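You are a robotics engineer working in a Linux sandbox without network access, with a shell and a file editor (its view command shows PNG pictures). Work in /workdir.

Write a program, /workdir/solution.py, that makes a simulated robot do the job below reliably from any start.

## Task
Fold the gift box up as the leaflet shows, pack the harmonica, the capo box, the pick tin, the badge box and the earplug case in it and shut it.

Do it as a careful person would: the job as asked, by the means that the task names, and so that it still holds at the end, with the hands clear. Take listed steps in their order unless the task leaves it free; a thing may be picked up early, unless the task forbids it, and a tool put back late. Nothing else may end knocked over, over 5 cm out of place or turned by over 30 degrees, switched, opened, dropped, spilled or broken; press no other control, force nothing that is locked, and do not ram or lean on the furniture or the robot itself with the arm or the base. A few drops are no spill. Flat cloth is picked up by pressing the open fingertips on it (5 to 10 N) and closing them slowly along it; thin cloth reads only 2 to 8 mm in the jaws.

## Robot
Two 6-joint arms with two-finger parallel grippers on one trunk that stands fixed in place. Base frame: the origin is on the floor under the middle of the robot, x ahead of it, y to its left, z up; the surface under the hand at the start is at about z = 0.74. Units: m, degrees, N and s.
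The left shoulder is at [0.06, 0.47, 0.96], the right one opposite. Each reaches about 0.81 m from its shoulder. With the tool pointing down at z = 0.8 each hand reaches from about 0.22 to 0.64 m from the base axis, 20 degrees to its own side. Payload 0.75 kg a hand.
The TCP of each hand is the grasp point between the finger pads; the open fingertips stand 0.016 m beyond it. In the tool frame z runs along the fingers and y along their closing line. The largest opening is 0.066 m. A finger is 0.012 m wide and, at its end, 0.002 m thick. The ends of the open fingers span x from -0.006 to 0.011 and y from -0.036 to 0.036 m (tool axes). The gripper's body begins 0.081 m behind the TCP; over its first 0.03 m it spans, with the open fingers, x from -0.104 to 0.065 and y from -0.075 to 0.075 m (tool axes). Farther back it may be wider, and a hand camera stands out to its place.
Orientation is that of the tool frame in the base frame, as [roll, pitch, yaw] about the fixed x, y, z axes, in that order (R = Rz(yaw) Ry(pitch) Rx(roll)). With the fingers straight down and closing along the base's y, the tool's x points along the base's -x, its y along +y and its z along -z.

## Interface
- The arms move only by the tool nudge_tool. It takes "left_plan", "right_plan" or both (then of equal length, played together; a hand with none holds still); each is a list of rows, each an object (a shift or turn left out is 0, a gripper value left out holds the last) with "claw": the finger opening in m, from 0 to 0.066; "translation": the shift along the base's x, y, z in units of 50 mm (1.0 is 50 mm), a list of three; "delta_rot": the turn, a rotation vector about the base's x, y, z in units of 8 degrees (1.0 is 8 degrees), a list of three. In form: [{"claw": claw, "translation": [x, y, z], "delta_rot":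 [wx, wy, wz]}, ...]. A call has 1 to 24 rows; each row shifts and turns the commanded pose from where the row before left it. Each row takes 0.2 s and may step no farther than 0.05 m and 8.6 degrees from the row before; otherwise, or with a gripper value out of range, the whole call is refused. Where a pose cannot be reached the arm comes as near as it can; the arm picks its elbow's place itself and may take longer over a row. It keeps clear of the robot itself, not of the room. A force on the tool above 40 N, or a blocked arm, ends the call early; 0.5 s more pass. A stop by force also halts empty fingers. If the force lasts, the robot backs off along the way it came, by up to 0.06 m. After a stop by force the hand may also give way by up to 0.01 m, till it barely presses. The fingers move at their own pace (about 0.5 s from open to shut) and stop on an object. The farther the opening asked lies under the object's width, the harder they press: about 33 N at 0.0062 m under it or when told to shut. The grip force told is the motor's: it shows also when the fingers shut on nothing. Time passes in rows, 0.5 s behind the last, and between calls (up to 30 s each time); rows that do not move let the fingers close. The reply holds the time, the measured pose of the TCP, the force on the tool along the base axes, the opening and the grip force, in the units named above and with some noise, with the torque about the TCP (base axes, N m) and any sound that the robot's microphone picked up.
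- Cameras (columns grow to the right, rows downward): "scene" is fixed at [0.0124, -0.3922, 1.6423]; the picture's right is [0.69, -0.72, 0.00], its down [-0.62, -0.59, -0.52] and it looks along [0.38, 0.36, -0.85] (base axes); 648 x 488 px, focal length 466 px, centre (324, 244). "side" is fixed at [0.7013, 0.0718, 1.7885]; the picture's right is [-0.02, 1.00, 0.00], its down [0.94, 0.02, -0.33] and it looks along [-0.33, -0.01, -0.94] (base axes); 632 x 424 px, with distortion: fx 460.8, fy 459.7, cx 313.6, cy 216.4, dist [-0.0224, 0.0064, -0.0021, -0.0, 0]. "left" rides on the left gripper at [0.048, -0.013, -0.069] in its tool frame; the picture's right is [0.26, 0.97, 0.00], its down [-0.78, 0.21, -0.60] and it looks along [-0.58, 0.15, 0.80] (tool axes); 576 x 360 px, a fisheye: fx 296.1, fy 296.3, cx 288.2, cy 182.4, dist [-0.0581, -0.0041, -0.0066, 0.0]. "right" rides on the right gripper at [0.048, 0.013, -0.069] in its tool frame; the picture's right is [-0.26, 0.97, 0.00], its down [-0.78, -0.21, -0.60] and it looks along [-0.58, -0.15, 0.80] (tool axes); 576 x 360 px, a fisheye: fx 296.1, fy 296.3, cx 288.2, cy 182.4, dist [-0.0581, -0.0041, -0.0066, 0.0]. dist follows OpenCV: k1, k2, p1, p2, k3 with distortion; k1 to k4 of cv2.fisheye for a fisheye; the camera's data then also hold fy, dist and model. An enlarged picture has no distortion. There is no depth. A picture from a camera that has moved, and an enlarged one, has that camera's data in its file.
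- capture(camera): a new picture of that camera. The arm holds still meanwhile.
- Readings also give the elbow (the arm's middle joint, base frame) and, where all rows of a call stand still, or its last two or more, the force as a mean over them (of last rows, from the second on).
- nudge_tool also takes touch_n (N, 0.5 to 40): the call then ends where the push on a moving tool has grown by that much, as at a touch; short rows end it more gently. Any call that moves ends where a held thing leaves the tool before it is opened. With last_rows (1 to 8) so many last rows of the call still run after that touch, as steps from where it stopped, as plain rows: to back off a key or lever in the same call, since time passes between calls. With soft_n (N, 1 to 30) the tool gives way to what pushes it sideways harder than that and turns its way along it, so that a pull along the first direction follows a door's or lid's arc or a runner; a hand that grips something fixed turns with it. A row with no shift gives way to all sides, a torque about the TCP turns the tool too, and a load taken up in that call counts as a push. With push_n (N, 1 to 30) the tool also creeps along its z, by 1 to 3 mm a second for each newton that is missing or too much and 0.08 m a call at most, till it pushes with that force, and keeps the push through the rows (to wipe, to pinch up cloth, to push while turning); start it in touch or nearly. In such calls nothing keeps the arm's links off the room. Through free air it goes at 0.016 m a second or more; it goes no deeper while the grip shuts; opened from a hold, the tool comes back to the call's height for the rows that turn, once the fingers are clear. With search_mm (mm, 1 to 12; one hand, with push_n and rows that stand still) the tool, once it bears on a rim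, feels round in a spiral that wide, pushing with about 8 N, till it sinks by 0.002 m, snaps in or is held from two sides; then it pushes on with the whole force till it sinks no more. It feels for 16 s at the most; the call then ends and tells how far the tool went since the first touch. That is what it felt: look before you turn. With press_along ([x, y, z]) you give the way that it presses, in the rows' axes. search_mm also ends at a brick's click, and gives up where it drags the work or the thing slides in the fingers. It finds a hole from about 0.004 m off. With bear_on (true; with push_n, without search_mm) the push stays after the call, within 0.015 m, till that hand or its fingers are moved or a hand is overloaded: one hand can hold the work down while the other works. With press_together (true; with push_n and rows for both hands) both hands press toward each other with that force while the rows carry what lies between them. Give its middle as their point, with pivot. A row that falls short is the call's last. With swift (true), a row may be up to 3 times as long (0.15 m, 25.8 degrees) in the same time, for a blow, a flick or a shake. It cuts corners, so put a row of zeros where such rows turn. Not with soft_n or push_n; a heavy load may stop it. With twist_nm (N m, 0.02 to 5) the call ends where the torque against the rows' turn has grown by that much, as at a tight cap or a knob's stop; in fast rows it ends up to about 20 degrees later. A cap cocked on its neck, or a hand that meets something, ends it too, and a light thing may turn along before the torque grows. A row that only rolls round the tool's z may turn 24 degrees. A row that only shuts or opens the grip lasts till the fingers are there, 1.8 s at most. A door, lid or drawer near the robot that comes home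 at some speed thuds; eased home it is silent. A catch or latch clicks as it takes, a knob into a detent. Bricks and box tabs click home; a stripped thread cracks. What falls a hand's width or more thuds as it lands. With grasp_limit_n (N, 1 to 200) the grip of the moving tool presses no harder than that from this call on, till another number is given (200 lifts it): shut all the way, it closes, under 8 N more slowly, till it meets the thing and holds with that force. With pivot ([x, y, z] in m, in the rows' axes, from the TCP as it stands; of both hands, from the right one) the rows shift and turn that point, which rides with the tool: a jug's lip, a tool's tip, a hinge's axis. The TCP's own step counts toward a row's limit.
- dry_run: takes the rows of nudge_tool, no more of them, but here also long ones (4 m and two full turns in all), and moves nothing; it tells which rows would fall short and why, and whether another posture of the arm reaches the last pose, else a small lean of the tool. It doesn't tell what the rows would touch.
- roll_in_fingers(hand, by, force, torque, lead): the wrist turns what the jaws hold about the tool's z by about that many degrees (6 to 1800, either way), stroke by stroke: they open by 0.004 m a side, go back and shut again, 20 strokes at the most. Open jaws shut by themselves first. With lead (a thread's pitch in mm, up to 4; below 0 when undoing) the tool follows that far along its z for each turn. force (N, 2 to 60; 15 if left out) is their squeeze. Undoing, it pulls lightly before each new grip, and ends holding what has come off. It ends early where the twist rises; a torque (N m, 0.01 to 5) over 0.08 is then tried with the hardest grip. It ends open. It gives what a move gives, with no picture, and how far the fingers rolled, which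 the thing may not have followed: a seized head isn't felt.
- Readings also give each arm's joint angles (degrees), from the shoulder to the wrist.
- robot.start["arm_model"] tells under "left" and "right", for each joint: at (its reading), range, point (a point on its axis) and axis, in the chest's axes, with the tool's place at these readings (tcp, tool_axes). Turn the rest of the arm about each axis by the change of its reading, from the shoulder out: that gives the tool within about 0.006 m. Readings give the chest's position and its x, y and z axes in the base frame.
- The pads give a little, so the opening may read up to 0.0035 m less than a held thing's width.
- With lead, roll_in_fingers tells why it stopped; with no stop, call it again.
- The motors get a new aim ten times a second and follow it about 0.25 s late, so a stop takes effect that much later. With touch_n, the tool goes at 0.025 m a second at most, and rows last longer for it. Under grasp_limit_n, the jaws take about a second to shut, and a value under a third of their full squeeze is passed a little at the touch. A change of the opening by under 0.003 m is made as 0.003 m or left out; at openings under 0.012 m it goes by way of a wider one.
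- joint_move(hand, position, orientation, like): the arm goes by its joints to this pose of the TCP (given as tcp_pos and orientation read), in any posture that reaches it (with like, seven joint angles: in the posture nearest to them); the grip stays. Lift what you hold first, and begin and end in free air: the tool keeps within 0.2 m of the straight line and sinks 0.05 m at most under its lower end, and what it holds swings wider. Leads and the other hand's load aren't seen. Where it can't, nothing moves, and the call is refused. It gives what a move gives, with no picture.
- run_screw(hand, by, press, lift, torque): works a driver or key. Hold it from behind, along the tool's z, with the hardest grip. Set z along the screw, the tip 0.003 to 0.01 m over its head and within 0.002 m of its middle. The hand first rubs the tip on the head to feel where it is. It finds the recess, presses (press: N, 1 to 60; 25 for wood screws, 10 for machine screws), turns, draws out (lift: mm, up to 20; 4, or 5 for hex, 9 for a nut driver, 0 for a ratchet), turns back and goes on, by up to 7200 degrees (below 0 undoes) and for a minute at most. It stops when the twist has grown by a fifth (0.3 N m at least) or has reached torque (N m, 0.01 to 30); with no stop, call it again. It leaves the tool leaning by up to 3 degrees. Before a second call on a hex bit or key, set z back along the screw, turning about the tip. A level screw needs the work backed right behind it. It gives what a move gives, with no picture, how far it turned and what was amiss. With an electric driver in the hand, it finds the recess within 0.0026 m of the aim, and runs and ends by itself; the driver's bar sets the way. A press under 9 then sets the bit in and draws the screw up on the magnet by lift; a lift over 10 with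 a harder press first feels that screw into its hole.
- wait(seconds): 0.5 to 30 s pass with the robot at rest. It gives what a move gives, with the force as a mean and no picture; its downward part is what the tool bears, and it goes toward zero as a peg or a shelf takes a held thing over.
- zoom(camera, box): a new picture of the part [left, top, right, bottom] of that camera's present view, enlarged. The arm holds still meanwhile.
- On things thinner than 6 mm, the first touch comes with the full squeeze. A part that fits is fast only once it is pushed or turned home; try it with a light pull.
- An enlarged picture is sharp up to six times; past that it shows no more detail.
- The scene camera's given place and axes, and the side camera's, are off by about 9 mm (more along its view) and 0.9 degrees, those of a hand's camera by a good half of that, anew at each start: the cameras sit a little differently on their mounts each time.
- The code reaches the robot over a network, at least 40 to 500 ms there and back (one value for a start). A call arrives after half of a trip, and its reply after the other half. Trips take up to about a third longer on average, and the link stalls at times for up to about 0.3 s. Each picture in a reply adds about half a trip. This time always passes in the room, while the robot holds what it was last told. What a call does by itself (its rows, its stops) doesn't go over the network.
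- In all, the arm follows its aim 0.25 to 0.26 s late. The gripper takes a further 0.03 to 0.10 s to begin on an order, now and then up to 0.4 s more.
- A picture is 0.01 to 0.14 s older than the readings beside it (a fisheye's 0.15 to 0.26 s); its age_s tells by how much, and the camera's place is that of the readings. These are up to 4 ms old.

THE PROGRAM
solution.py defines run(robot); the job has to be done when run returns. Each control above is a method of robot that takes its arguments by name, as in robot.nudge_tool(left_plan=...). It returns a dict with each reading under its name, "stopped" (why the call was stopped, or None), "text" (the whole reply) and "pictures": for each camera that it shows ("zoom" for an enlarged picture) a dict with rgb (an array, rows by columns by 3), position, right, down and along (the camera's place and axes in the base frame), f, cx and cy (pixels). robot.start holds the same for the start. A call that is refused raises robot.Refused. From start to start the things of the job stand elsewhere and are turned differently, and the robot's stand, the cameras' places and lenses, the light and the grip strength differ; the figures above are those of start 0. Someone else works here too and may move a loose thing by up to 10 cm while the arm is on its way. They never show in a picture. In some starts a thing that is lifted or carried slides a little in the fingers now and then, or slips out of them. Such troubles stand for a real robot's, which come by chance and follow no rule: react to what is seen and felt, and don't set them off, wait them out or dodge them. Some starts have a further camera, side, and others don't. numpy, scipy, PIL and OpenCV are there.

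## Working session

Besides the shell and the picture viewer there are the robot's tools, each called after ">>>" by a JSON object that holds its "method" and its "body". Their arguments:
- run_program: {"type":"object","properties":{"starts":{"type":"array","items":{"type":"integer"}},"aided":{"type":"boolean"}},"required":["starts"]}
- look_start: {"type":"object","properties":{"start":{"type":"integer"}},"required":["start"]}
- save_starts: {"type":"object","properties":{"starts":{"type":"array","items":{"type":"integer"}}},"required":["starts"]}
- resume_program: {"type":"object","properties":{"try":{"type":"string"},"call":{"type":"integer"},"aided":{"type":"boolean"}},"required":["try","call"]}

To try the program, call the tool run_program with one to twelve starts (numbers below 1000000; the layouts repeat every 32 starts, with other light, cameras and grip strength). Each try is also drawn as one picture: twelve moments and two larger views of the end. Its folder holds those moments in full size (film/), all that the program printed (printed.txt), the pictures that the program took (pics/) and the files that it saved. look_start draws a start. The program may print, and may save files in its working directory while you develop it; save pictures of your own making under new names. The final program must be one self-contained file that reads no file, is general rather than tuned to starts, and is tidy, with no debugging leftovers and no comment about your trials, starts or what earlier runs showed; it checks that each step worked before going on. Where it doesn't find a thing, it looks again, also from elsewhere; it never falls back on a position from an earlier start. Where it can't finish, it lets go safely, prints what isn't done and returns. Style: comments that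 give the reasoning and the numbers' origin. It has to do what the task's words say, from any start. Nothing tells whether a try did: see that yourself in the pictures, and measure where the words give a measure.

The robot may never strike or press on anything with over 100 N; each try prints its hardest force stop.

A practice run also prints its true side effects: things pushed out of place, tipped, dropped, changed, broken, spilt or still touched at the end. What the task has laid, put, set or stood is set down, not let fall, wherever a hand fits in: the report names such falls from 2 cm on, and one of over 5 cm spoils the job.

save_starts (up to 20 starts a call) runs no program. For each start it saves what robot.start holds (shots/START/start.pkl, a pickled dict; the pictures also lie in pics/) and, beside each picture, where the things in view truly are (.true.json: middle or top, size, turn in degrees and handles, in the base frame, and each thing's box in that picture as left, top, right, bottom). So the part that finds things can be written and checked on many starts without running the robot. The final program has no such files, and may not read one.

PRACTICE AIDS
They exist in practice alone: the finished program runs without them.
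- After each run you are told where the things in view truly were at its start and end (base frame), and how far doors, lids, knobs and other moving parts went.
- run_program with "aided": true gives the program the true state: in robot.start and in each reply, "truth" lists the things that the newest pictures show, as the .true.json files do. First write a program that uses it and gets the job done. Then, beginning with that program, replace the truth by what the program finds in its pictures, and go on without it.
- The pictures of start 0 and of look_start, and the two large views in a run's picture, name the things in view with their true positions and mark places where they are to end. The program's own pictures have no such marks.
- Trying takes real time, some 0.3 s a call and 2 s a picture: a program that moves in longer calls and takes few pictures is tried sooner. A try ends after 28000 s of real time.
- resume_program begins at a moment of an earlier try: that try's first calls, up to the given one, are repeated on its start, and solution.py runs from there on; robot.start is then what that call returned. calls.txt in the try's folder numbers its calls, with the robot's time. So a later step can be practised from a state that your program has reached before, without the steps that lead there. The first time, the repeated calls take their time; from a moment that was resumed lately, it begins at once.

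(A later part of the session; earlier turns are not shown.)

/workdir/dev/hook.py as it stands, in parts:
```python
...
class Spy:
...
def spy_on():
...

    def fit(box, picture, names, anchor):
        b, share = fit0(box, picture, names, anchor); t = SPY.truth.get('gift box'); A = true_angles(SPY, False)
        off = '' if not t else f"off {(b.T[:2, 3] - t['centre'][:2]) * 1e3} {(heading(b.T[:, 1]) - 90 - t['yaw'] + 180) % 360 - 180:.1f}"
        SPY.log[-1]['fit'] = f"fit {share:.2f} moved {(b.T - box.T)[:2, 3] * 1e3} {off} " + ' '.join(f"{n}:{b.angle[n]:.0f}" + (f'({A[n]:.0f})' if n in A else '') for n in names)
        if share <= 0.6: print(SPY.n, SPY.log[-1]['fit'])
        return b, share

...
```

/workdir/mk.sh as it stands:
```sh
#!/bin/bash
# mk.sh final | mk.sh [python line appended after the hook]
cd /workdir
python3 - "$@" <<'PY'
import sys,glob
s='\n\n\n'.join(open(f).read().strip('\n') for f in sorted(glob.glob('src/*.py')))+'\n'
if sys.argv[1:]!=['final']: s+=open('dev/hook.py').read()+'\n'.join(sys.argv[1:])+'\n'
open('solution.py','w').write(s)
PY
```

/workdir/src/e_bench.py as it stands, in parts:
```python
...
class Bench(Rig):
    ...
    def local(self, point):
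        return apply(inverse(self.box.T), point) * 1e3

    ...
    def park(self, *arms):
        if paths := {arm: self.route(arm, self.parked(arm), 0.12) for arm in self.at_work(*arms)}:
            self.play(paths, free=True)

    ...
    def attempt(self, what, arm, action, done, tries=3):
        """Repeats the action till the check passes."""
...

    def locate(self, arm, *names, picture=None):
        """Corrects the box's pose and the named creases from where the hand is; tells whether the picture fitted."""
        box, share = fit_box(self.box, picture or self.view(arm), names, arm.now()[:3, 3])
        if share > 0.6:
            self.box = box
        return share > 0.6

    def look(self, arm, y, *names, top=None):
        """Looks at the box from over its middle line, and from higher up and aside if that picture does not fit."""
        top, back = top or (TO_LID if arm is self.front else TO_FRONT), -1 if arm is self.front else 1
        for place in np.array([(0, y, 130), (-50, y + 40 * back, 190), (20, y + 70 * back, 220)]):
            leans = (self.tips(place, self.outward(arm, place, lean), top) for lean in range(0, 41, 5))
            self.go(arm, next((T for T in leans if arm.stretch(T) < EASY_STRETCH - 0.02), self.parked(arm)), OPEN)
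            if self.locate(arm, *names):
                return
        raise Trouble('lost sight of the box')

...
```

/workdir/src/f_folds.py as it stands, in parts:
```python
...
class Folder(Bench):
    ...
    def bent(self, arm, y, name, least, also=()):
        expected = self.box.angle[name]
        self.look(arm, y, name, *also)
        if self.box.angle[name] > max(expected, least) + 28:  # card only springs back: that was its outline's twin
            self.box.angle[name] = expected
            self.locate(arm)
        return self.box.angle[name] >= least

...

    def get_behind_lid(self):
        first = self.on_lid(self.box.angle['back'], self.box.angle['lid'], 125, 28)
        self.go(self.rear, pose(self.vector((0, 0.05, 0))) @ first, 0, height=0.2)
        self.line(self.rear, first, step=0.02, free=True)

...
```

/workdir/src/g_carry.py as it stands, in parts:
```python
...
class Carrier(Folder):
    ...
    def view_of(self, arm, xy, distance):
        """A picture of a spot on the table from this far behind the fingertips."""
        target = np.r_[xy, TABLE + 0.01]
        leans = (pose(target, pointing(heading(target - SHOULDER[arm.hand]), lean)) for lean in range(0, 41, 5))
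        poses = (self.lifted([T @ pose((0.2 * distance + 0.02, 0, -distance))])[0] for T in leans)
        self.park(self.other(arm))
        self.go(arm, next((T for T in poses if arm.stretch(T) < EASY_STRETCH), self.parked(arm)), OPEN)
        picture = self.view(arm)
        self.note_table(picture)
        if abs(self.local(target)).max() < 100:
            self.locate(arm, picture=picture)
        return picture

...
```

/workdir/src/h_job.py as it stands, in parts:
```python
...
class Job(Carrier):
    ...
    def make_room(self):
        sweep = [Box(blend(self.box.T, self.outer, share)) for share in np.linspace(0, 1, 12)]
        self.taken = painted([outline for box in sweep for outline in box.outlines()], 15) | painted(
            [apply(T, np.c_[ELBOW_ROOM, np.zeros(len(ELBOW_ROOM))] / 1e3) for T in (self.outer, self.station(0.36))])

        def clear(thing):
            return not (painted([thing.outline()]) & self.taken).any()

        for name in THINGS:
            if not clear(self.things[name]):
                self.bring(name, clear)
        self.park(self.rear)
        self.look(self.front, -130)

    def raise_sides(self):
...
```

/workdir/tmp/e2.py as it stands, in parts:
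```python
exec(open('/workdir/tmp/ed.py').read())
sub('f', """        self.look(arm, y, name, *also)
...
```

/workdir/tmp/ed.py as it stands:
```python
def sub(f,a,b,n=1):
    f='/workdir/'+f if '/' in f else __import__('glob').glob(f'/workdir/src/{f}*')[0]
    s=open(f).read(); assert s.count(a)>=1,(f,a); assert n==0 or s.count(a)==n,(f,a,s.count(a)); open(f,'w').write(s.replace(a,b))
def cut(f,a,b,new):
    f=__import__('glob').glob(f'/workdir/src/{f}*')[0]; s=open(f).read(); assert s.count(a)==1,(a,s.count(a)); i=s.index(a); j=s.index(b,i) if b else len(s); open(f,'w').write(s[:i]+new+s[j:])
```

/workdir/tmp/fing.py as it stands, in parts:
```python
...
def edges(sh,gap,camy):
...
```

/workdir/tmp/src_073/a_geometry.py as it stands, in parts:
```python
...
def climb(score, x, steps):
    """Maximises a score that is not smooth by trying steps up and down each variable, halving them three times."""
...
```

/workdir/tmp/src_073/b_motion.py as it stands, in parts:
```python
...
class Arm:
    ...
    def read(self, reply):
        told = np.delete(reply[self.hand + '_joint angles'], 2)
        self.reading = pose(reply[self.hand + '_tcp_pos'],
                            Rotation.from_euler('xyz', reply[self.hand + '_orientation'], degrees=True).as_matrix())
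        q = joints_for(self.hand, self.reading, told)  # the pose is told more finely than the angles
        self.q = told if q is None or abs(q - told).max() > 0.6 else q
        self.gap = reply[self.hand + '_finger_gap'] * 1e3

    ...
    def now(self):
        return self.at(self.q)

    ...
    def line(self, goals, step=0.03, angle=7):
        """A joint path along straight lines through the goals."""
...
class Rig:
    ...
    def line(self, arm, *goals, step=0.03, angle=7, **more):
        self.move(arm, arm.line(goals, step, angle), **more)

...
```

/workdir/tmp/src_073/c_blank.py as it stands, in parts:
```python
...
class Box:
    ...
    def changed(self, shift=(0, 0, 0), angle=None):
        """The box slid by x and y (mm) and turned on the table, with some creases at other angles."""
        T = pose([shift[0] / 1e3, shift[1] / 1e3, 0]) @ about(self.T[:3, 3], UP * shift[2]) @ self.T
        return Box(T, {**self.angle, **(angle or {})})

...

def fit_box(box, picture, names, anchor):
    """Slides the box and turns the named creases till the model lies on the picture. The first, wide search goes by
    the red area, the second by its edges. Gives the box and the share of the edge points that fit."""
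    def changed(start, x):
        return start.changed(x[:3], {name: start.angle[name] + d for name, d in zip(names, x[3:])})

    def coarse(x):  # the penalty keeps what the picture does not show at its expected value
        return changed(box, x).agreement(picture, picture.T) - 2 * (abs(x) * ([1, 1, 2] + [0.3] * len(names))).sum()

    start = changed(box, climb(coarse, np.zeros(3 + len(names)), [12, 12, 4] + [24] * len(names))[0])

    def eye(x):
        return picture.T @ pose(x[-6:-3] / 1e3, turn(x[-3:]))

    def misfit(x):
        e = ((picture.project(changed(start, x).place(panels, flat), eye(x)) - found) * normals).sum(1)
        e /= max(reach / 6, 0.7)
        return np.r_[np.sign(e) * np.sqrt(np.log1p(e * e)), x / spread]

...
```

```bash
cd /workdir && cat > tmp/e3.py <<'EOF'
exec(open('/workdir/tmp/ed.py').read())
sub('c', """def fit_box(box, picture, names, anchor):
    \"\"\"Slides the box and turns the named creases till the model lies on the picture. The first, wide search goes by
    the red area, the second by its edges. Gives the box and the share of the edge points that fit.\"\"\"""",
"""def fit_box(box, picture, names, anchor, within=0):
    \"\"\"Slides the box and turns the named creases till the model lies on the picture. The first search goes by the red
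    area, from anywhere `within` so many mm, the second by its edges. Gives the box and the share of them that fit.\"\"\"""")
sub('c', """    start = changed(box, climb(coarse, np.zeros(3 + len(names)), [12, 12, 4] + [24] * len(names))[0])
""", """    guesses = [np.r_[shift, np.zeros(1 + len(names))] for shift in product(range(-within, within + 1, 30), repeat=2)]
    start = changed(box, climb(coarse, max(guesses, key=coarse), [12, 12, 4] + [24] * len(names))[0])
""")
sub('e', "def locate(self, arm, *names, picture=None):", "def locate(self, arm, *names, picture=None, within=0):")
sub('e', "names, arm.now()[:3, 3])", "names, arm.now()[:3, 3], within)")
sub('e', """        for place in np.array([(0, y, 130), (-50, y + 40 * back, 190), (20, y + 70 * back, 220)]):
""", """        for place, within in (((0, y, 130), 0), ((-50, y + 40 * back, 190), 120), ((20, y + 70 * back, 220), 180)):
""")
sub('e', "if self.locate(arm, *names):", "if self.locate(arm, *names, within=within):")
sub('e', """        \"\"\"Looks at the box from over its middle line, and from higher up and aside if that picture does not fit.\"\"\"""",
"""        \"\"\"Looks at the box from over its middle line. If that picture does not fit, the box may have been moved, so
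        the hand looks from higher up and the search widens.\"\"\"""")
sub('f', """    def get_behind_lid(self):""", """    def look_at_lid(self):
        self.park(self.rear)
        self.look(self.front, -100, 'back', 'lid')

    def get_behind_lid(self):""")
sub('h', """        self.park(self.rear)
        self.look(self.front, -100, 'back', 'lid')
        self.attempt('shut""", """        self.look_at_lid()
        self.attempt('shut""")
sub('h', """            self.park(self.rear)
            return self.bent(self.front, -100, 'back', 35, also=['lid'])
""", """            self.look_at_lid()
            return self.box.angle['back'] >= 35
""")
sub('g', """        if abs(self.local(target)).max() < 100:
            self.locate(arm, picture=picture)
""", """        if abs(self.local(target)).max() < 100 and not self.locate(arm, picture=picture):
            self.look_at_lid()
""")
sub('dev/hook.py', """    def fit(box, picture, names, anchor):
        b, share = fit0(box, picture, names, anchor)""", """    def fit(box, picture, names, anchor, within=0):
        b, share = fit0(box, picture, names, anchor, within)""")
EOF
python3 tmp/e3.py; grep -n "fit_box" dev/*.py | head; ./mk.sh; cat mockall.sh; (time ./mockall.sh) 2>&1 | tail -45
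```

```text
dev/hook.py:66:    call0, fit0, find0 = Rig.call, fit_box, find_thing
dev/hook.py:90:    globals().update(fit_box=fit, find_thing=find)
#!/bin/bash
cd /workdir; (FAST=1 python3 dev/mock2.py $(seq 0 15) > tmp/m1.txt 2>&1 &  FAST=1 python3 dev/mock2.py $(seq 16 31) > tmp/m2.txt 2>&1; wait)
python3 - <<'PY'
import re
s=open('/workdir/tmp/m1.txt').read()+open('/workdir/tmp/m2.txt').read()
s=re.sub(r"\d+ !! \['heard: click, click'\]\n","",s); s=re.sub(r"DONE \d+\n +calls (\d+).*",r"ok \1",s); s=re.sub(r"\w+>box:[12]?\d ","",s)
for l in s.split('\n'):
    if 'not done yet' not in l: print(l[:170])
PY
0 harm:10 pick:12 capo>box:inf capo:inf PULL capo>box:36 ok 690
1 capo:10 pick:15 badg:6 ok 700
2 capo:18 pick:6 harm>box:inf harm:inf PULL ok 691
3 harm:16 capo:3 badg:inf PULL badg:13 pick>box:35 ok 702
4 capo:13 badg:8 ok 682
5 pick:9 badg:9 ok 686
6 pick:15 ok 671
7 harm:5 capo:9 earp:4 ok 697
8 pick:9 badg:10 harm>box:31 ok 686
9 harm:4 capo:8 badg:8 ok 696
10 capo:15 pick:5 ok 683
11 harm:3 ok 672
12 harm:5 capo:5 badg:14 earp:10 ok 709
13 harm:18 capo:6 pick:3 badg>box:32 ok 696
14 capo:13 pick:2 ok 683
15 harm:5 earp:5 ok 683
16 capo:6 pick:12 earp:7 harm>box:132 harm:164 PULL ok 706
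17 pick:11 badg:4 ok 685
18 capo:6 pick:6 badg:10 earp:4 ok 712
19 harm:6 pick:13 badg:10 ok 701
20 badg:14 earp:5 ok 679
     find_all/calib/park {'left r': -594}
21 capo:5 pick:8 ok 683
22 capo:6 earp:17 ok 685
23 harm:8 badg:8 ok 686
24 pick:5 badg:3 ok 683
25 harm:2 pick:8 earp:3 ok 698
26 badg:4 capo>box:inf capo:inf PULL capo>box:44 ok 673
27 capo:12 badg:3 ok 683
28 badg:11 ok 668
29 harm:6 capo:10 pick:5 ok 696
30 pick:7 badg:4 ok 681
31 pick:14 harm>box:30 ok 669


real	3m32.885s
user	6m54.022s
sys	0m6.793s
```

```bash
cd /workdir && grep -n "' r'\| r'" dev/mock2.py | head; sed -n 1,200p dev/mock2.py | head -130
```

```text
56:              if r>0.565: found[h+' r']=-r*1e3
"""Kinematic stand-in: python3 dev/mock2.py START... (runs solution.py with vision patched out)"""
import sys,pickle,json,glob,os,numpy as np
exec(open('/workdir/dev/geom.py').read()+open('/workdir/dev/kin.py').read()+open('/workdir/dev/shape.py').read())
SAG=np.array([0,0.17,0.08,0.9,0.5,0]); PLAY=np.array([0.21,1.1,0.54,0.12,0.37,0.26])
EDGE=[254,270,218,256,182,162,262,228,262,208,260,198,208,264,266,224,282,258,210,204,218,262,202,215,252,280,274,156,278,202,252,274]
FAST=os.environ.get('FAST')
def frames():
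    f=sys._getframe(1)
    while f: yield f; f=f.f_back
def local(fn,var):
    return next((f.f_locals.get(var) for f in frames() if f.f_code.co_name==fn),None)
class Mock:
    class Refused(Exception): pass
    def __init__(s,n):
        s.start=pickle.load(open(f'/workdir/shots/{n}/start.pkl','rb')); s.T=T={}
        for f in glob.glob(f'/workdir/shots/{n}/pics/*.true.json'):
            for t in json.load(open(f))['things']: T[t['name']]=t
        s.q={};s.cmd={};s.s={};s.gap={};s.t=0;s.n=0;s.pics=0;s.low=[];s.worst={}
        for h in ('left','right'):
            q=np.delete(s.start[h+'_joint angles'],2); s.q[h]=q; s.s[h]=q-SAG*gravity(h,q); s.cmd[h]=fk(h,s.s[h]); s.gap[h]=0.066
    def adopt(s,job):
        for h,a in job.arms.items(): s.gap[h]=a.gap/1e3; s.cmd[h]=a.command; s.q[h]=a.q; s.s[h]=a.q-SAG*gravity(h,a.q)
    def reply(s,text=''):
        s.n+=1; r={'stopped':None,'text':text,'pictures':{},'time':s.t}
        for h,q in s.q.items():
            T=fk(h,q); r.update({h+'_tcp_pos':T[:3,3].tolist(),h+'_orientation':Rot.from_matrix(T[:3,:3]).as_euler('xyz',degrees=True).tolist(),h+'_joint angles':np.insert(q,2,0).tolist(),h+'_finger_gap':s.gap[h],h+'_contact_force':[0,0,0]})
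        return r
    def grip(s,w,names):
        if 'claw' in names and 'strokes' in names and w<0.045:
            a=s.job.box.angle[local('strokes','name')]; return (local('strokes','width')+5 if a<8 else 45 if a<20 or local('strokes','slightly') else 20)/1e3
        if 'claw' in names and w==0:
            if 'carry' in names and 'go' not in names: return local('carry','width')/1e3-0.001
            if 'go' not in names: return 0.003
        if 'roll' in names and w==0.006: return 0.009
        return w
    def nudge_tool(s,left_plan=None,right_plan=None,**kw):
        names=[f.f_code.co_name for f in frames()]; job=s.job
        where='/'.join([n for n in names if n not in ('call','play','move','line','attempt','action','nudge_tool','<lambda>','frames','run','<module>','<listcomp>','main')][::-1][:3])
        for i in range(len(left_plan or right_plan)):
          for h,P in (('left',left_plan),('right',right_plan)):
            for row in (P or [])[i:i+1]:
                t=np.array(row.get('translation',[0,0,0]))*0.05; w=np.array(row.get('delta_rot',[0,0,0]))*8
                assert np.linalg.norm(t)<=0.05 and np.linalg.norm(w)<=8.6 and len(P)<=24
                C=s.cmd[h]=pose(s.cmd[h][:3,3]+t,rv(w)@s.cmd[h][:3,:3]); qc=ik(h,C,s.q[h])
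                assert qc is not None, 'mock: out of reach '+where
                s.s[h]=np.clip(s.s[h],qc-PLAY,qc+PLAY); s.q[h]=s.s[h]+SAG*gravity(h,s.q[h])
                if 'claw' in row: s.gap[h]=s.grip(row['claw'],names)
                P=np.concatenate([v[0] for k,v in arm_parts(h,s.q[h],s.gap[h]).items()]); P=P[P[:,2]<0.768]
                if len(P) and not {'bring','drag'}&set(names): s.low.append(job.local(P)[::3,:2])
          found={}
          Q={h:job.arms[h].aim if job.arms[h].force.any() and not P_ else q for (h,q),P_ in zip(s.q.items(),(left_plan,right_plan))}
          if not FAST: found={k:v*1e3 for k,v in {**clearances(Q,s.gap),**s.boxgaps(Q)}.items() if v<(0.03 if k[0]=='L' else 0.008)}
          for h,q in s.q.items():
              if abs(q[4])<12: found[h+' q5']=abs(q[4])
              r=np.linalg.norm(fk(h,q,True)[2][4]-SH[h])
              if r>0.565: found[h+' r']=-r*1e3
          for k,v in found.items(): d=s.worst.setdefault(where,{}); d[k]=min(d.get(k,99),round(v))
        s.t+=0.5+0.2*len(left_plan or right_plan); return s.reply('heard: click, click' if 'press_home' in names and 'claw' in names and not job.clicks else '')
    def boxgaps(s,Q):
        G=s.G; out={}
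        if not s.job.box: return out
        parts={h:arm_parts(h,Q[h],s.gap[h]) for h in s.q}
        for n,F in s.job.box.frames().items():
            P=G['PRISMS'][n][0]
            if abs(F[2,2])>0.999 and F[2,3]<0.745: continue
            for h in s.q:
                for a,(A,r) in parts[h].items():
                    if a not in ('finger','upper'): out[f'{h[0]}{a}-{n}']=(app(inv(F),A)@P[:,:3].T-P[:,3]).max(1).min()-r
        return out
    def wait(s,seconds): s.t+=seconds; return s.reply()
    def capture(s,camera): s.n+=1; s.pics+=1; return {'text':'','stopped':None,'pictures':{camera:s.start['pictures'][camera]}}
def main(n):
    m=Mock(n); G={}; exec(compile(open('/workdir/solution.py').read(),'solution.py','exec'),G); m.G=G; Job=G['Job']; t=m.T['gift box']
    def calib(self):
        self.box=G['Box'].lying(*t['centre'][:2],t['yaw']); self.park(*self.arms.values()); self.wood[:]=(G['CELLS'][...,0]>EDGE[n]/1e3)&(abs(G['CELLS'][...,1])<0.59)&(G['CELLS'][...,0]<0.72); self.wood[(G["CELLS"][...,0]>0.62)&(abs(G["CELLS"][...,1])<0.27)]=-1
    def spot(self,picture,name,xy,radius,**k):
        if name not in self.things:
            i=m.T.get(name,{'centre':[0.5,0.45],'yaw':0})
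            if np.linalg.norm(xy-i['centre'][:2])>radius: return False
            self.things[name]=G['Thing'](name,*i['centre'][:2],i['yaw'])
        return True
    def locate(self,arm,*names,**k): self.wait(0.5); m.pics+=1; self.box.angle['lid']+=3*(self.box.angle['lid']==88); return True
    def view(self,arm):
        self.wait(0.5); m.pics+=1; return PIC
    PIC=G['Picture'](m.start['pictures']['left']); PIC.colour['wood'][:]=False
    Job.note_table=lambda *a:0; Job.calibrate_arms=calib; Job.spot=spot; Job.locate=locate; Job.view=view; G['QUIET']=True
    plan0,pull0=Job.plan,Job.pull
    def plan(self,arm,thing,places):
        r=plan0(self,arm,thing,places)
        if places: print(f'{thing.name[:4]}{">box" if len(places)==3 else ""}:{r[0]:.0f}',end=' ')
        return r
    Job.plan=plan; Job.pull=lambda *a:(print('PULL',end=' '),pull0(*a))
    os.chdir('/workdir/tmp'); print(n,end=' '); G['run'](m); print('   calls',m.n,'pics',m.pics,'time',round(m.t))
    for k,v in m.worst.items():
        if not FAST or min(v.values())<-580: print('    ',k,v)
    if m.low: np.save('low.npy',np.concatenate(m.low))
if __name__=='__main__':
    for n in sys.argv[1:]: main(int(n))
```

```bash
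cd /workdir && (python3 dev/mock2.py 17 > tmp/m1.txt 2>&1 & python3 dev/mock2.py 20 > tmp/m2.txt 2>&1; wait); cut -c1-200 tmp/m1.txt tmp/m2.txt | grep -v "not done yet"
```

```text
17 pick:11 badg:4 295 !! ['heard: click, click']
harm>box:14 capo>box:5 pick>box:14 badg>box:27 earp>box:5 DONE 685
   calls 685 pics 61 time 1326
     raise_sides/crease/strokes {'rbar-table': -2}
     raise_sides/overbend/go {'right r': -579}
     raise_sides/overbend {'right r': -570}
     roll_front_wall/hold/go {'Lbar-Rd405': 27}
     roll_front_wall/hold/push {'ld405-far side': 2, 'lbar-table': -2, 'lfish-table': 6}
     roll_front_wall/hold/rise {'lbar-table': -1, 'lfish-table': 7, 'ld405-far side': 4, 'ld405-far back ear': 7}
     roll_front_wall/roll/follow {'rfish-near tab': 3, 'rfish-inner': 6}
     roll_front_wall/press_home {'Lfinger-Rfish': 22}
     roll_front_wall/press_home/push {'Lfinger-Rfish': 24, 'Lbar-Rfish': 18, 'lbar-platform': 5, 'lfish-near side': 4}
     roll_front_wall/press_home/claw {'Lfinger-Rfish': 23}
     roll_front_wall/press_home/rise {'Lbar-Rfish': 19, 'lbar-platform': 6, 'Lfinger-Rfish': 23}
     fold_back_ears/back_ear/go {'lbar-platform': 4}
     fold_back_ears/back_ear {'lbar-platform': 7, 'Ld405-Rbar': 26, 'Ld405-Rmotor': 29, 'Lfish-Rbar': 19}
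     fold_wings_and_flap/crease/strokes {'lbar-table': 0}
     fold_wings_and_flap/slide/drag {'rfish-near side': -1}
     fold_wings_and_flap/crease/land {'left r': -567}
     fold_wings_and_flap/hold/push {'rbar-front': 7, 'rbar-top': 5, 'rbar-inner': 7}
     raise_back_wall/slide/drag {'rbar-front': 6, 'rbar-top': 6, 'rbar-inner': 7, 'rfish-near side': 5}
     raise_back_wall/hold/push {'rfish-top': 1, 'rfish-front': 3, 'rfish-inner': 0, 'rfish-near front ear': 3}
     raise_back_wall/lift_lid/go {'lfish-flap': 3}
     raise_back_wall/lift_lid/claw {'lfish-flap': 3}
     raise_back_wall/raise_back {'lfish-flap': -1, 'lmotor-flap': 0, 'lfish-lid': 0, 'lwrist-flap': -2, 'lbar-flap': 2}
     raise_back_wall/rise {'rfish-near front ear': 3, 'rfish-front': 0, 'rfish-top': -1, 'rfish-inner': 1}
     pack/bring/carry {'rfish-near side': 6, 'rd405-leaflet': 1, 'rbar-leaflet': 2, 'rfinger-leaflet': 3}
     shut/close_lid {'Lfinger-Rfinger': 28}
     shut/close_lid/lower {'Lfinger-Rfinger': 27, 'lfish-lid': 2}
20 badg:14 earp:5 291 !! ['heard: click, click']
harm>box:3 capo>box:11 pick>box:15 badg>box:12 earp>box:14 DONE 679
   calls 679 pics 61 time 1303
     find_all/calib/park {'left r': -594}
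     make_room/bring/carry {'ld405-leaflet': -2}
     make_room/bring/seek {'ld405-leaflet': 7}
     raise_sides/crease/land {'lbar-platform': -3}
     raise_sides/crease/strokes {'lbar-platform': -3, 'lbar-table': -1}
     raise_sides/overbend/go {'left r': -580}
     raise_sides/overbend {'left r': -570}
     roll_front_wall/hold/go {'Ld405-Rbar': 27}
     roll_front_wall/hold/push {'rd405-far side': 2, 'rbar-table': -2, 'rfish-table': 6}
     roll_front_wall/hold/rise {'rbar-table': -1, 'rfish-table': 7, 'rd405-far side': 4, 'rd405-far back ear': 7}
     roll_front_wall/roll/follow {'lfish-near tab': 3, 'lfish-inner': 6}
     roll_front_wall/press_home {'Lfish-Rfinger': 23}
     roll_front_wall/press_home/push {'Lfish-Rfinger': 24, 'Lfish-Rbar': 18, 'rbar-platform': 5, 'rfish-near side': 4}
     roll_front_wall/press_home/claw {'Lfish-Rfinger': 23}
     roll_front_wall/press_home/rise {'Lfish-Rbar': 19, 'rbar-platform': 6, 'Lfish-Rfinger': 23}
     fold_back_ears/back_ear/go {'rbar-platform': 5}
     fold_back_ears/back_ear {'rbar-platform': 7, 'Lbar-Rd405': 25, 'Lmotor-Rd405': 29, 'Lbar-Rfish': 18}
     fold_wings_and_flap/crease/land {'rbar-platform': 3, 'right r': -568}
     fold_wings_and_flap/crease/strokes {'rbar-platform': 3, 'rbar-table': 1}
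     fold_wings_and_flap/slide/drag {'lfish-near side': -1}
     fold_wings_and_flap/hold/push {'lbar-front': 7, 'lbar-top': 5, 'lbar-inner': 7}
     raise_back_wall/slide/drag {'lbar-front': 6, 'lbar-top': 6, 'lbar-inner': 7, 'lfish-near side': 5}
     raise_back_wall/hold/push {'lfish-top': 1, 'lfish-front': 3, 'lfish-inner': 0, 'lfish-near front ear': 3}
     raise_back_wall/lift_lid/go {'rfish-flap': 3}
     raise_back_wall/lift_lid/claw {'rfish-flap': 3}
     raise_back_wall/raise_back {'rfish-flap': -1, 'rmotor-flap': 0, 'rfish-lid': 0, 'rwrist-flap': -2, 'rbar-flap': 2}
     raise_back_wall/rise {'lfish-near front ear': 3, 'lfish-front': 0, 'lfish-top': -1, 'lfish-inner': 1}
     pack/bring/carry {'rfish-near side': 7, 'rd405-near side': 1, 'ld405-leaflet': -2}
     shut/close_lid {'Lfinger-Rfinger': 27}
     shut/close_lid/lower {'Lfinger-Rfinger': 27, 'rfish-lid': 2}
```

>>> {"method": "run_program", "body": {"starts": [75,78,81,83,70,57,59,60,61,63,64,66], "aided": true}}

```text
start 75: the program ran to its end; ended at 2245 s after 1142 calls; force stops 3, the hardest at 61 N; side effects: none; picture: runs/074_start75/film.png
truly, at the start (base frame, m): gift box middle [0.341, -0.051, 0.741], turned 25.0 degrees; harmonica middle [0.368, -0.439, 0.75], turned 80.0 degrees; gift box inside top [0.34, -0.05, 0.743], turned 25.0 degrees; capo box middle [0.542, -0.295, 0.75], turned -102.0 degrees; pick tin middle [0.255, -0.318, 0.749], turned 55.0 degrees; badge box middle [0.381, 0.385, 0.749], turned 78.0 degrees; earplug case middle [0.469, 0.343, 0.75], turned 127.0 degrees; gift box right back ear middle [0.409, 0.094, 0.741], turned to 0.0 degrees (shut 90.0, open 0.0); gift box back wall middle [0.297, 0.043, 0.741], turned to -0.0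 degrees (shut 90.0, open 0.0); gift box right lid wing middle [0.356, 0.182, 0.741], turned to 0.0 degrees (shut 90.0, open 0.0); gift box inner wall middle [0.409, -0.198, 0.741], turned to -0.0 degrees (shut 90.0, open 0.0); gift box lid middle [0.255, 0.131, 0.741], turned to -0.0 degrees (shut 90.0, open 0.0); gift box wall top middle [0.397, -0.172, 0.741], turned to -0.0 degrees (shut 90.0, open 0.0); gift box right side middle [0.452, 0.001, 0.741], turned to -0.0 degrees (shut 90.0, open 0.0); gift box front wall middle [0.384, -0.145, 0.741], turned to -0.0 degrees (shut 90.0, open 0.0); gift box lid flap middle [0.216, 0.216, 0.741], turned to 0.0 degrees (shut 90.0, open 0.0)
truly, at the end (base frame, m): gift box middle [0.375, -0.018, 0.741], turned 0.0 degrees; harmonica middle [0.346, -0.059, 0.753], turned 180.0 degrees; gift box inside top [0.375, -0.016, 0.743], turned 0.0 degrees; capo box middle [0.34, 0.034, 0.753], turned 178.0 degrees; pick tin middle [0.417, 0.017, 0.752], turned -179.0 degrees; badge box middle [0.348, -0.015, 0.752], turned 179.0 degrees; earplug case middle [0.43, -0.037, 0.753], turned -172.0 degrees; gift box wall top middle [0.374, -0.092, 0.794], turned to 90.7 degrees (shut 90.0, open 0.0); gift box left front ear middle [0.307, -0.091, 0.768], turned to 89.6 degrees (shut 90.0, open 0.0); gift box front wall middle [0.374, -0.095, 0.768], turned to 89.5 degrees (shut 90.0, open 0.0); gift box inner wall middle [0.374, -0.088, 0.768], turned to 88.6 degrees (shut 90.0, open 0.0); gift box lid flap middle [0.374, -0.083, 0.772], turned to 87.2 degrees (shut 90.0, open 0.0); gift box left back ear middle [0.308, 0.056, 0.768], turned to 89.5 degrees (shut 90.0, open 0.0); gift box right front ear middle [0.442, -0.092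, 0.768], turned to 89.6 degrees (shut 90.0, open 0.0); gift box back wall middle [0.375, 0.06, 0.768], turned to 87.6 degrees (shut 90.0, open 0.0); gift box left side middle [0.278, -0.018, 0.768], turned to 89.6 degrees (shut 90.0, open 0.0)
truly, parts that move: gift box right back ear turns from 90 (shut) to 0 (open) degrees: 0 at the start, -57.6 to 156.4 on the way, 93 at the end; gift box back wall turns from 90 (shut) to 0 (open) degrees: -0 at the start, -1.8 to 90.6 on the way, 87.6 at the end; gift box right lid wing turns from 90 (shut) to 0 (open) degrees: 0 at the start, 0 to 156.7 on the way, 93.1 at the end; gift box inner wall turns from 90 (shut) to 0 (open) degrees: -0 at the start, -0 to 125.6 on the way, 88.6 at the end; gift box lid turns from 90 (shut) to 0 (open) degrees: -0 at the start, -1.3 to 92.5 on the way, 92.5 at the end; gift box wall top turns from 90 (shut) to 0 (open) degrees: -0 at the start, -0.6 to 93.8 on the way, 90.7 at the end; gift box right side turns from 90 (shut) to 0 (open) degrees: -0 at the start, -0 to 155.9 on the way, 89.6 at the end; gift box front wall turns from 90 (shut) to 0 (open) degrees: -0 at the start, -0.1 to 90.6 on the way, 89.5 at the end
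[0@0] [1@56] [2@77] slide the box: not done yet
raise the near side: not done yet
raise the near side: not done yet
raise the far side: not done yet
[3@362] [4@387] 412 !! ['stopped in row 24 (right hand): the force on the tool passed']
lock the front wall: stopped in row 24 (right hand): the force on the tool passed its limit at 61 N (the readings are from after the stop); the commanded pose is now the measured one
lock the front wall: not done yet
428 !! ['stopped in row 24 (right hand): the force on the tool passed']
lock the front wall: stopped in row 24 (right hand): the force on the tool passed its limit at 50 N (the readings are from after the stop); the commanded pose is now the measured one
lock the front wall: not done yet
444 !! ['stopped in row 24 (right hand): the force on the tool passed']
lock the front wall: stopped in row 24 (right hand): the force on the tool passed its limit at 55 N (the readings are from after the stop); the commanded pose is now the measured one
lock the front wall: not done yet
486 !! ['heard: click, click']
[5@493] [6@526] raise the near wing: not done yet
raise the near wing: not done yet
raise the near wing: not done yet
raise the flap: not done yet
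raise the flap: not done yet
raise the flap: not done yet
[7@845] [8@891] 905 fit 0.00 moved [0. 0.] off [ 1.  -2.5] 0.3 
[9@917] [10@943] move the pick tin: the pick tin is not between the fingers
move the pick tin: cannot make out the pick tin
[11@1041] [12@1067] [13@1093] DONE 1142

start 78: the program ran to its end; ended at 1927 s after 904 calls; force stops 1, the hardest at 40 N; side effects: none; picture: runs/074_start78/film.png
truly, at the start (base frame, m): gift box middle [0.45, -0.046, 0.741], turned 0.0 degrees; harmonica middle [0.602, -0.294, 0.75], turned 70.0 degrees; gift box inside top [0.45, -0.044, 0.743], turned 0.0 degrees; capo box middle [0.415, -0.333, 0.75], turned -49.0 degrees; pick tin middle [0.323, -0.424, 0.749], turned -166.0 degrees; badge box middle [0.508, 0.413, 0.749], turned -138.0 degrees; earplug case middle [0.592, 0.328, 0.75], turned -113.0 degrees; gift box lid middle [0.449, 0.155, 0.741], turned to 0.0 degrees (shut 90.0, open 0.0); gift box left lid wing middle [0.337, 0.158, 0.741], turned to 0.0 degrees (shut 90.0, open 0.0); gift box back wall middle [0.449, 0.057, 0.741], turned to -0.0 degrees (shut 90.0, open 0.0); gift box left back ear middle [0.326, 0.056, 0.741], turned to 0.0 degrees (shut 90.0, open 0.0); gift box lid flap middle [0.448, 0.249, 0.741], turned to 0.0 degrees (shut 90.0, open 0.0); gift box right lid wing middle [0.561, 0.159, 0.741], turned to 0.0 degrees (shut 90.0, open 0.0); gift box left side middle [0.327, -0.047, 0.741], turned to 0.0 degrees (shut 90.0, open 0.0); gift box right back ear middle [0.572, 0.057, 0.741], turned to 0.0 degrees (shut 90.0, open 0.0); gift box right side middle [0.573, -0.045, 0.741], turned to 0.0 degrees (shut 90.0, open 0.0)
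truly, at the end (base frame, m): gift box middle [0.374, -0.005, 0.741], turned 1.0 degrees; harmonica middle [0.349, -0.048, 0.753], turned 1.0 degrees; gift box inside top [0.374, -0.003, 0.743], turned 1.0 degrees; capo box middle [0.339, 0.042, 0.753], turned 0.0 degrees; pick tin middle [0.42, 0.025, 0.752], turned 0.0 degrees; badge box middle [0.346, -0.003, 0.752], turned -179.0 degrees; earplug case middle [0.429, -0.03, 0.753], turned -142.0 degrees; gift box wall top middle [0.375, -0.078, 0.795], turned to 89.8 degrees (shut 90.0, open 0.0); gift box left front ear middle [0.308, -0.079, 0.768], turned to 89.6 degrees (shut 90.0, open 0.0); gift box front wall middle [0.376, -0.082, 0.768], turned to 89.5 degrees (shut 90.0, open 0.0); gift box left back ear middle [0.305, 0.068, 0.768], turned to 89.5 degrees (shut 90.0, open 0.0); gift box inner wall middle [0.375, -0.074, 0.768], turned to 89.4 degrees (shut 90.0, open 0.0); gift box lid flap middle [0.375, -0.07, 0.772], turned to 87.3 degrees (shut 90.0, open 0.0); gift box back wall middle [0.373, 0.073, 0.768], turned to 87.6 degrees (shut 90.0, open 0.0); gift box right front ear middle [0.443, -0.077, 0.768], turned to 89.6 degrees (shut 90.0, open 0.0); gift box right back ear middle [0.44, 0.07, 0.768], turned to 89.5 degrees (shut 90.0, open 0.0)
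truly, parts that move: gift box lid turns from 90 (shut) to 0 (open) degrees: 0 at the start, -0.9 to 92.5 on the way, 92.5 at the end; gift box left lid wing turns from 90 (shut) to 0 (open) degrees: 0 at the start, 0 to 158.9 on the way, 89.6 at the end; gift box back wall turns from 90 (shut) to 0 (open) degrees: -0 at the start, -1.8 to 90.6 on the way, 87.6 at the end; gift box left back ear turns from 90 (shut) to 0 (open) degrees: 0 at the start, -70.9 to 139.1 on the way, 89.5 at the end; gift box lid flap turns from 90 (shut) to 0 (open) degrees: 0 at the start, 0 to 128.7 on the way, 87.3 at the end; gift box right lid wing turns from 90 (shut) to 0 (open) degrees: 0 at the start, 0 to 161.5 on the way, 95.9 at the end; gift box left side turns from 90 (shut) to 0 (open) degrees: 0 at the start, 0 to 160 on the way, 89.3 at the end; gift box right back ear turns from 90 (shut) to 0 (open) degrees: 0 at the start, -73.2 to 154.5 on the way, 89.5 at the end
[0@0] [1@56] [2@100] [3@329] [4@354] 404 !! ['heard: click, click']
[5@411] [6@444] [7@641] slide the box: not done yet
[8@704] [9@728] [10@753] [11@780] 800 !! ["left hand out of reach, approached as far as the arm can: row 1 (row 1: the arm would meet the robot's body; short by 0.008 m and 1.0 degrees)"]
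move the badge box: a pose is out of reach
826 !! ['stopped in row 1 (left hand): the force on the tool passed i']
[12@831] [13@854] DONE 904

start 81: the program ran to its end; ended at 1846 s after 878 calls; force stops 1, the hardest at 40 N; side effects: none; picture: runs/074_start81/film.png
truly, at the start (base frame, m): gift box middle [0.504, -0.024, 0.741], turned 10.0 degrees; harmonica middle [0.528, -0.445, 0.75], turned -8.0 degrees; gift box inside top [0.504, -0.022, 0.743], turned 10.0 degrees; capo box middle [0.563, -0.323, 0.75], turned 151.0 degrees; pick tin middle [0.418, -0.343, 0.749], turned -118.0 degrees; badge box middle [0.428, 0.353, 0.749], turned 91.0 degrees; earplug case middle [0.529, 0.364, 0.75], turned -85.0 degrees; gift box inner wall middle [0.533, -0.184, 0.741], turned to -0.0 degrees (shut 90.0, open 0.0); gift box left front ear middle [0.402, -0.147, 0.741], turned to -0.0 degrees (shut 90.0, open 0.0); gift box wall top middle [0.528, -0.155, 0.741], turned to -0.0 degrees (shut 90.0, open 0.0); gift box front wall middle [0.523, -0.126, 0.741], turned to -0.0 degrees (shut 90.0, open 0.0); gift box left lid wing middle [0.357, 0.157, 0.741], turned to 0.0 degrees (shut 90.0, open 0.0); gift box left back ear middle [0.365, 0.055, 0.741], turned to 0.0 degrees (shut 90.0, open 0.0); gift box lid middle [0.468, 0.174, 0.741], turned to 0.0 degrees (shut 90.0, open 0.0); gift box left side middle [0.383, -0.046, 0.741], turned to 0.0 degrees (shut 90.0, open 0.0); gift box back wall middle [0.486, 0.078, 0.741], turned to -0.0 degrees (shut 90.0, open 0.0)
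truly, at the end (base frame, m): gift box middle [0.37, -0.017, 0.741], turned -1.0 degrees; harmonica middle [0.338, -0.064, 0.753], turned 1.0 degrees; gift box inside top [0.37, -0.015, 0.743], turned -1.0 degrees; capo box middle [0.334, 0.029, 0.753], turned 178.0 degrees; pick tin middle [0.416, 0.006, 0.752], turned -3.0 degrees; badge box middle [0.338, -0.017, 0.752], turned 177.0 degrees; earplug case middle [0.426, -0.048, 0.753], turned -54.0 degrees; gift box wall top middle [0.368, -0.09, 0.795], turned to 90.3 degrees (shut 90.0, open 0.0); gift box left front ear middle [0.3, -0.088, 0.768], turned to 89.6 degrees (shut 90.0, open 0.0); gift box front wall middle [0.368, -0.094, 0.768], turned to 89.5 degrees (shut 90.0, open 0.0); gift box inner wall middle [0.368, -0.086, 0.768], turned to 88.9 degrees (shut 90.0, open 0.0); gift box lid flap middle [0.368, -0.082, 0.772], turned to 87.3 degrees (shut 90.0, open 0.0); gift box left back ear middle [0.304, 0.058, 0.768], turned to 89.5 degrees (shut 90.0, open 0.0); gift box back wall middle [0.371, 0.061, 0.768], turned to 87.6 degrees (shut 90.0, open 0.0); gift box right front ear middle [0.435, -0.092, 0.768], turned to 89.6 degrees (shut 90.0, open 0.0); gift box right back ear middle [0.439, 0.055, 0.768], turned to 89.5 degrees (shut 90.0, open 0.0)
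truly, parts that move: gift box inner wall turns from 90 (shut) to 0 (open) degrees: -0 at the start, -0 to 126.7 on the way, 88.9 at the end; gift box left front ear turns from 90 (shut) to 0 (open) degrees: -0 at the start, -67.7 to 142.6 on the way, 89.6 at the end; gift box wall top turns from 90 (shut) to 0 (open) degrees: -0 at the start, -0.1 to 93.8 on the way, 90.3 at the end; gift box front wall turns from 90 (shut) to 0 (open) degrees: -0 at the start, -0.1 to 90.5 on the way, 89.5 at the end; gift box left lid wing turns from 90 (shut) to 0 (open) degrees: 0 at the start, 0 to 157.8 on the way, 90.4 at the end; gift box left back ear turns from 90 (shut) to 0 (open) degrees: 0 at the start, -68 to 143.7 on the way, 89.5 at the end; gift box lid turns from 90 (shut) to 0 (open) degrees: 0 at the start, -0.7 to 92.5 on the way, 92.4 at the end; gift box left side turns from 90 (shut) to 0 (open) degrees: 0 at the start, 0 to 159.1 on the way, 89.7 at the end
[0@0] [1@52] move the badge box: the badge box is not between the fingers
[2@96] 138 !! ['stopped in row 2 (right hand): the force on the tool passed ']
raise the near side: stopped in row 2 (right hand): the force on the tool passed its limit at 40 N (the readings are from after the stop); the commanded pose is now the measured one
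raise the near side: not done yet
[3@329] [4@354] 401 !! ['heard: click, click']
[5@407] [6@440] raise the near wing: not done yet
[7@650] [8@696] [9@722] [10@748] [11@777] [12@803] [13@829] DONE 878

start 83: the program ran to its end; ended at 2196 s after 930 calls; force stops 1, the hardest at 40 N; side effects: none; picture: runs/074_start83/film.png
truly, at the start (base frame, m): gift box middle [0.413, -0.071, 0.741], turned 22.0 degrees; harmonica middle [0.429, -0.414, 0.75], turned 101.0 degrees; gift box inside top [0.413, -0.069, 0.743], turned 22.0 degrees; capo box middle [0.536, -0.385, 0.75], turned 11.0 degrees; pick tin middle [0.275, -0.324, 0.749], turned -169.0 degrees; badge box middle [0.445, 0.287, 0.749], turned 43.0 degrees; earplug case middle [0.554, 0.402, 0.75], turned -29.0 degrees; gift box left front ear middle [0.338, -0.212, 0.741], turned to -0.0 degrees (shut 90.0, open 0.0); gift box lid middle [0.338, 0.116, 0.741], turned to 0.0 degrees (shut 90.0, open 0.0); gift box back wall middle [0.375, 0.025, 0.741], turned to -0.0 degrees (shut 90.0, open 0.0); gift box inner wall middle [0.474, -0.221, 0.741], turned to -0.0 degrees (shut 90.0, open 0.0); gift box wall top middle [0.463, -0.194, 0.741], turned to -0.0 degrees (shut 90.0, open 0.0); gift box left lid wing middle [0.233, 0.077, 0.741], turned to 0.0 degrees (shut 90.0, open 0.0); gift box right lid wing middle [0.441, 0.161, 0.741], turned to 0.0 degrees (shut 90.0, open 0.0); gift box front wall middle [0.452, -0.166, 0.741], turned to -0.0 degrees (shut 90.0, open 0.0); gift box lid flap middle [0.303, 0.203, 0.741], turned to 0.0 degrees (shut 90.0, open 0.0)
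truly, at the end (base frame, m): gift box middle [0.392, -0.011, 0.741], turned 0.0 degrees; harmonica middle [0.359, -0.061, 0.753], turned -175.0 degrees; gift box inside top [0.392, -0.01, 0.743], turned 0.0 degrees; capo box middle [0.358, 0.034, 0.753], turned -3.0 degrees; pick tin middle [0.443, 0.019, 0.752], turned 0.0 degrees; badge box middle [0.357, -0.014, 0.752], turned -1.0 degrees; earplug case middle [0.449, -0.038, 0.753], turned -120.0 degrees; gift box left lid wing middle [0.299, -0.009, 0.782], turned to 89.1 degrees (shut 90.0, open 0.0); gift box left side middle [0.295, -0.012, 0.768], turned to 89.2 degrees (shut 90.0, open 0.0); gift box lid middle [0.392, -0.004, 0.802], turned to 86.7 degrees (shut 90.0, open 0.0); gift box left back ear middle [0.324, 0.062, 0.768], turned to 89.4 degrees (shut 90.0, open 0.0); gift box left front ear middle [0.324, -0.085, 0.768], turned to 89.6 degrees (shut 90.0, open 0.0); gift box wall top middle [0.392, -0.085, 0.795], turned to 90.0 degrees (shut 90.0, open 0.0); gift box lid flap middle [0.392, -0.076, 0.787], turned to 91.4 degrees (shut 90.0, open 0.0); gift box inner wall middle [0.392, -0.081, 0.768], turned to 89.3 degrees (shut 90.0, open 0.0); gift box front wall middle [0.392, -0.088, 0.768], turned to 89.5 degrees (shut 90.0, open 0.0)
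truly, parts that move: gift box left front ear turns from 90 (shut) to 0 (open) degrees: -0 at the start, -62.6 to 143.6 on the way, 89.6 at the end; gift box lid turns from 90 (shut) to 0 (open) degrees: 0 at the start, -1.3 to 87.7 on the way, 86.7 at the end; gift box back wall turns from 90 (shut) to 0 (open) degrees: -0 at the start, -2 to 90.6 on the way, 87.2 at the end; gift box inner wall turns from 90 (shut) to 0 (open) degrees: -0 at the start, -0 to 129.3 on the way, 89.3 at the end; gift box wall top turns from 90 (shut) to 0 (open) degrees: -0 at the start, -2 to 93.5 on the way, 90 at the end; gift box left lid wing turns from 90 (shut) to 0 (open) degrees: 0 at the start, 0 to 159.8 on the way, 89.1 at the end; gift box right lid wing turns from 90 (shut) to 0 (open) degrees: 0 at the start, 0 to 165.5 on the way, 97.9 at the end; gift box front wall turns from 90 (shut) to 0 (open) degrees: -0 at the start, -0.1 to 90.5 on the way, 89.5 at the end
[0@0] [1@56] [2@102] [3@331] [4@356] 404 !! ['heard: click, click']
[5@411] [6@444] raise the near wing: not done yet
[7@652] [8@698] [9@725] move the capo box: the capo box is not between the fingers
[10@769] [11@797] [12@826] [13@848] shut the lid: not done yet
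shut the lid: not done yet
911 !! ['stopped in row 3 (right hand): the force on the tool passed ']
shut the lid: stopped in row 3 (right hand): the force on the tool passed its limit at 40 N (the readings are from after the stop); the commanded pose is now the measured one
shut the lid: not done yet
shut the lid: not done yet
TROUBLE shut the box 930 could not shut the lid

start 70: the program ran to its end; ended at 2019 s after 990 calls; force stops 1, the hardest at 42 N; side effects: none; picture: runs/074_start70/film.png
truly, at the start (base frame, m): gift box middle [0.451, -0.048, 0.741], turned 21.0 degrees; harmonica middle [0.626, -0.407, 0.75], turned 75.0 degrees; gift box inside top [0.451, -0.046, 0.743], turned 21.0 degrees; capo box middle [0.347, -0.434, 0.75], turned -167.0 degrees; pick tin middle [0.377, -0.326, 0.749], turned 72.0 degrees; badge box middle [0.484, 0.384, 0.749], turned 90.0 degrees; earplug case middle [0.369, 0.432, 0.75], turned 124.0 degrees; gift box left front ear middle [0.373, -0.187, 0.741], turned to -0.0 degrees (shut 90.0, open 0.0); gift box lid middle [0.38, 0.141, 0.741], turned to 0.0 degrees (shut 90.0, open 0.0); gift box left lid wing middle [0.274, 0.104, 0.741], turned to 0.0 degrees (shut 90.0, open 0.0); gift box left side middle [0.336, -0.091, 0.741], turned to 0.0 degrees (shut 90.0, open 0.0); gift box front wall middle [0.488, -0.144, 0.741], turned to -0.0 degrees (shut 90.0, open 0.0); gift box lid flap middle [0.347, 0.228, 0.741], turned to 0.0 degrees (shut 90.0, open 0.0); gift box wall top middle [0.498, -0.172, 0.741], turned to -0.0 degrees (shut 90.0, open 0.0); gift box back wall middle [0.415, 0.049, 0.741], turned to -0.0 degrees (shut 90.0, open 0.0); gift box inner wall middle [0.509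, -0.2, 0.741], turned to -0.0 degrees (shut 90.0, open 0.0)
truly, at the end (base frame, m): gift box middle [0.377, -0.016, 0.741], turned -2.0 degrees; harmonica middle [0.35, -0.065, 0.753], turned 3.0 degrees; gift box inside top [0.377, -0.014, 0.743], turned -2.0 degrees; capo box middle [0.342, 0.031, 0.753], turned 178.0 degrees; pick tin middle [0.425, 0.013, 0.752], turned 179.0 degrees; badge box middle [0.346, -0.015, 0.752], turned -1.0 degrees; earplug case middle [0.434, -0.044, 0.753], turned 31.0 degrees; gift box left lid wing middle [0.285, -0.01, 0.782], turned to 89.3 degrees (shut 90.0, open 0.0); gift box left side middle [0.28, -0.013, 0.768], turned to 89.6 degrees (shut 90.0, open 0.0); gift box lid middle [0.377, -0.008, 0.802], turned to 86.8 degrees (shut 90.0, open 0.0); gift box left back ear middle [0.312, 0.06, 0.768], turned to 89.4 degrees (shut 90.0, open 0.0); gift box left front ear middle [0.307, -0.087, 0.768], turned to 89.6 degrees (shut 90.0, open 0.0); gift box wall top middle [0.375, -0.089, 0.795], turned to 89.9 degrees (shut 90.0, open 0.0); gift box lid flap middle [0.375, -0.08, 0.788], turned to 91.4 degrees (shut 90.0, open 0.0); gift box inner wall middle [0.375, -0.085, 0.768], turned to 89.3 degrees (shut 90.0, open 0.0); gift box back wall middle [0.379, 0.062, 0.768], turned to 87.2 degrees (shut 90.0, open 0.0)
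truly, parts that move: gift box left front ear turns from 90 (shut) to 0 (open) degrees: -0 at the start, -59.3 to 144.3 on the way, 89.6 at the end; gift box lid turns from 90 (shut) to 0 (open) degrees: 0 at the start, -5.9 to 87.7 on the way, 86.8 at the end; gift box left lid wing turns from 90 (shut) to 0 (open) degrees: 0 at the start, 0 to 157.2 on the way, 89.3 at the end; gift box left side turns from 90 (shut) to 0 (open) degrees: 0 at the start, 0 to 156.5 on the way, 89.6 at the end; gift box front wall turns from 90 (shut) to 0 (open) degrees: -0 at the start, -0.1 to 90.6 on the way, 89.5 at the end; gift box lid flap turns from 90 (shut) to 0 (open) degrees: 0 at the start, 0 to 126.9 on the way, 91.4 at the end; gift box wall top turns from 90 (shut) to 0 (open) degrees: -0 at the start, -2.4 to 93.4 on the way, 89.9 at the end; gift box back wall turns from 90 (shut) to 0 (open) degrees: -0 at the start, -2.2 to 90.6 on the way, 87.2 at the end
[0@0] [1@56] [2@105] 267 !! ['stopped in row 14 (right hand): the held thing left the tool']
raise the inner: stopped in row 14 (right hand): the held thing left the tool; the commanded pose is now the measured one
[3@337] [4@362] 408 !! ['heard: click, click']
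[5@414] [6@447] raise the near wing: not done yet
slide the box: not done yet
raise the far wing: not done yet
raise the flap: not done yet
[7@704] [8@750] move the harmonica: the harmonica is not between the fingers
[9@803] [10@826] [11@852] [12@880] [13@908] shut the lid: not done yet
shut the lid: not done yet
971 !! ['stopped in row 3 (right hand): the force on the tool passed ']
shut the lid: stopped in row 3 (right hand): the force on the tool passed its limit at 42 N (the readings are from after the stop); the commanded pose is now the measured one
shut the lid: not done yet
shut the lid: not done yet
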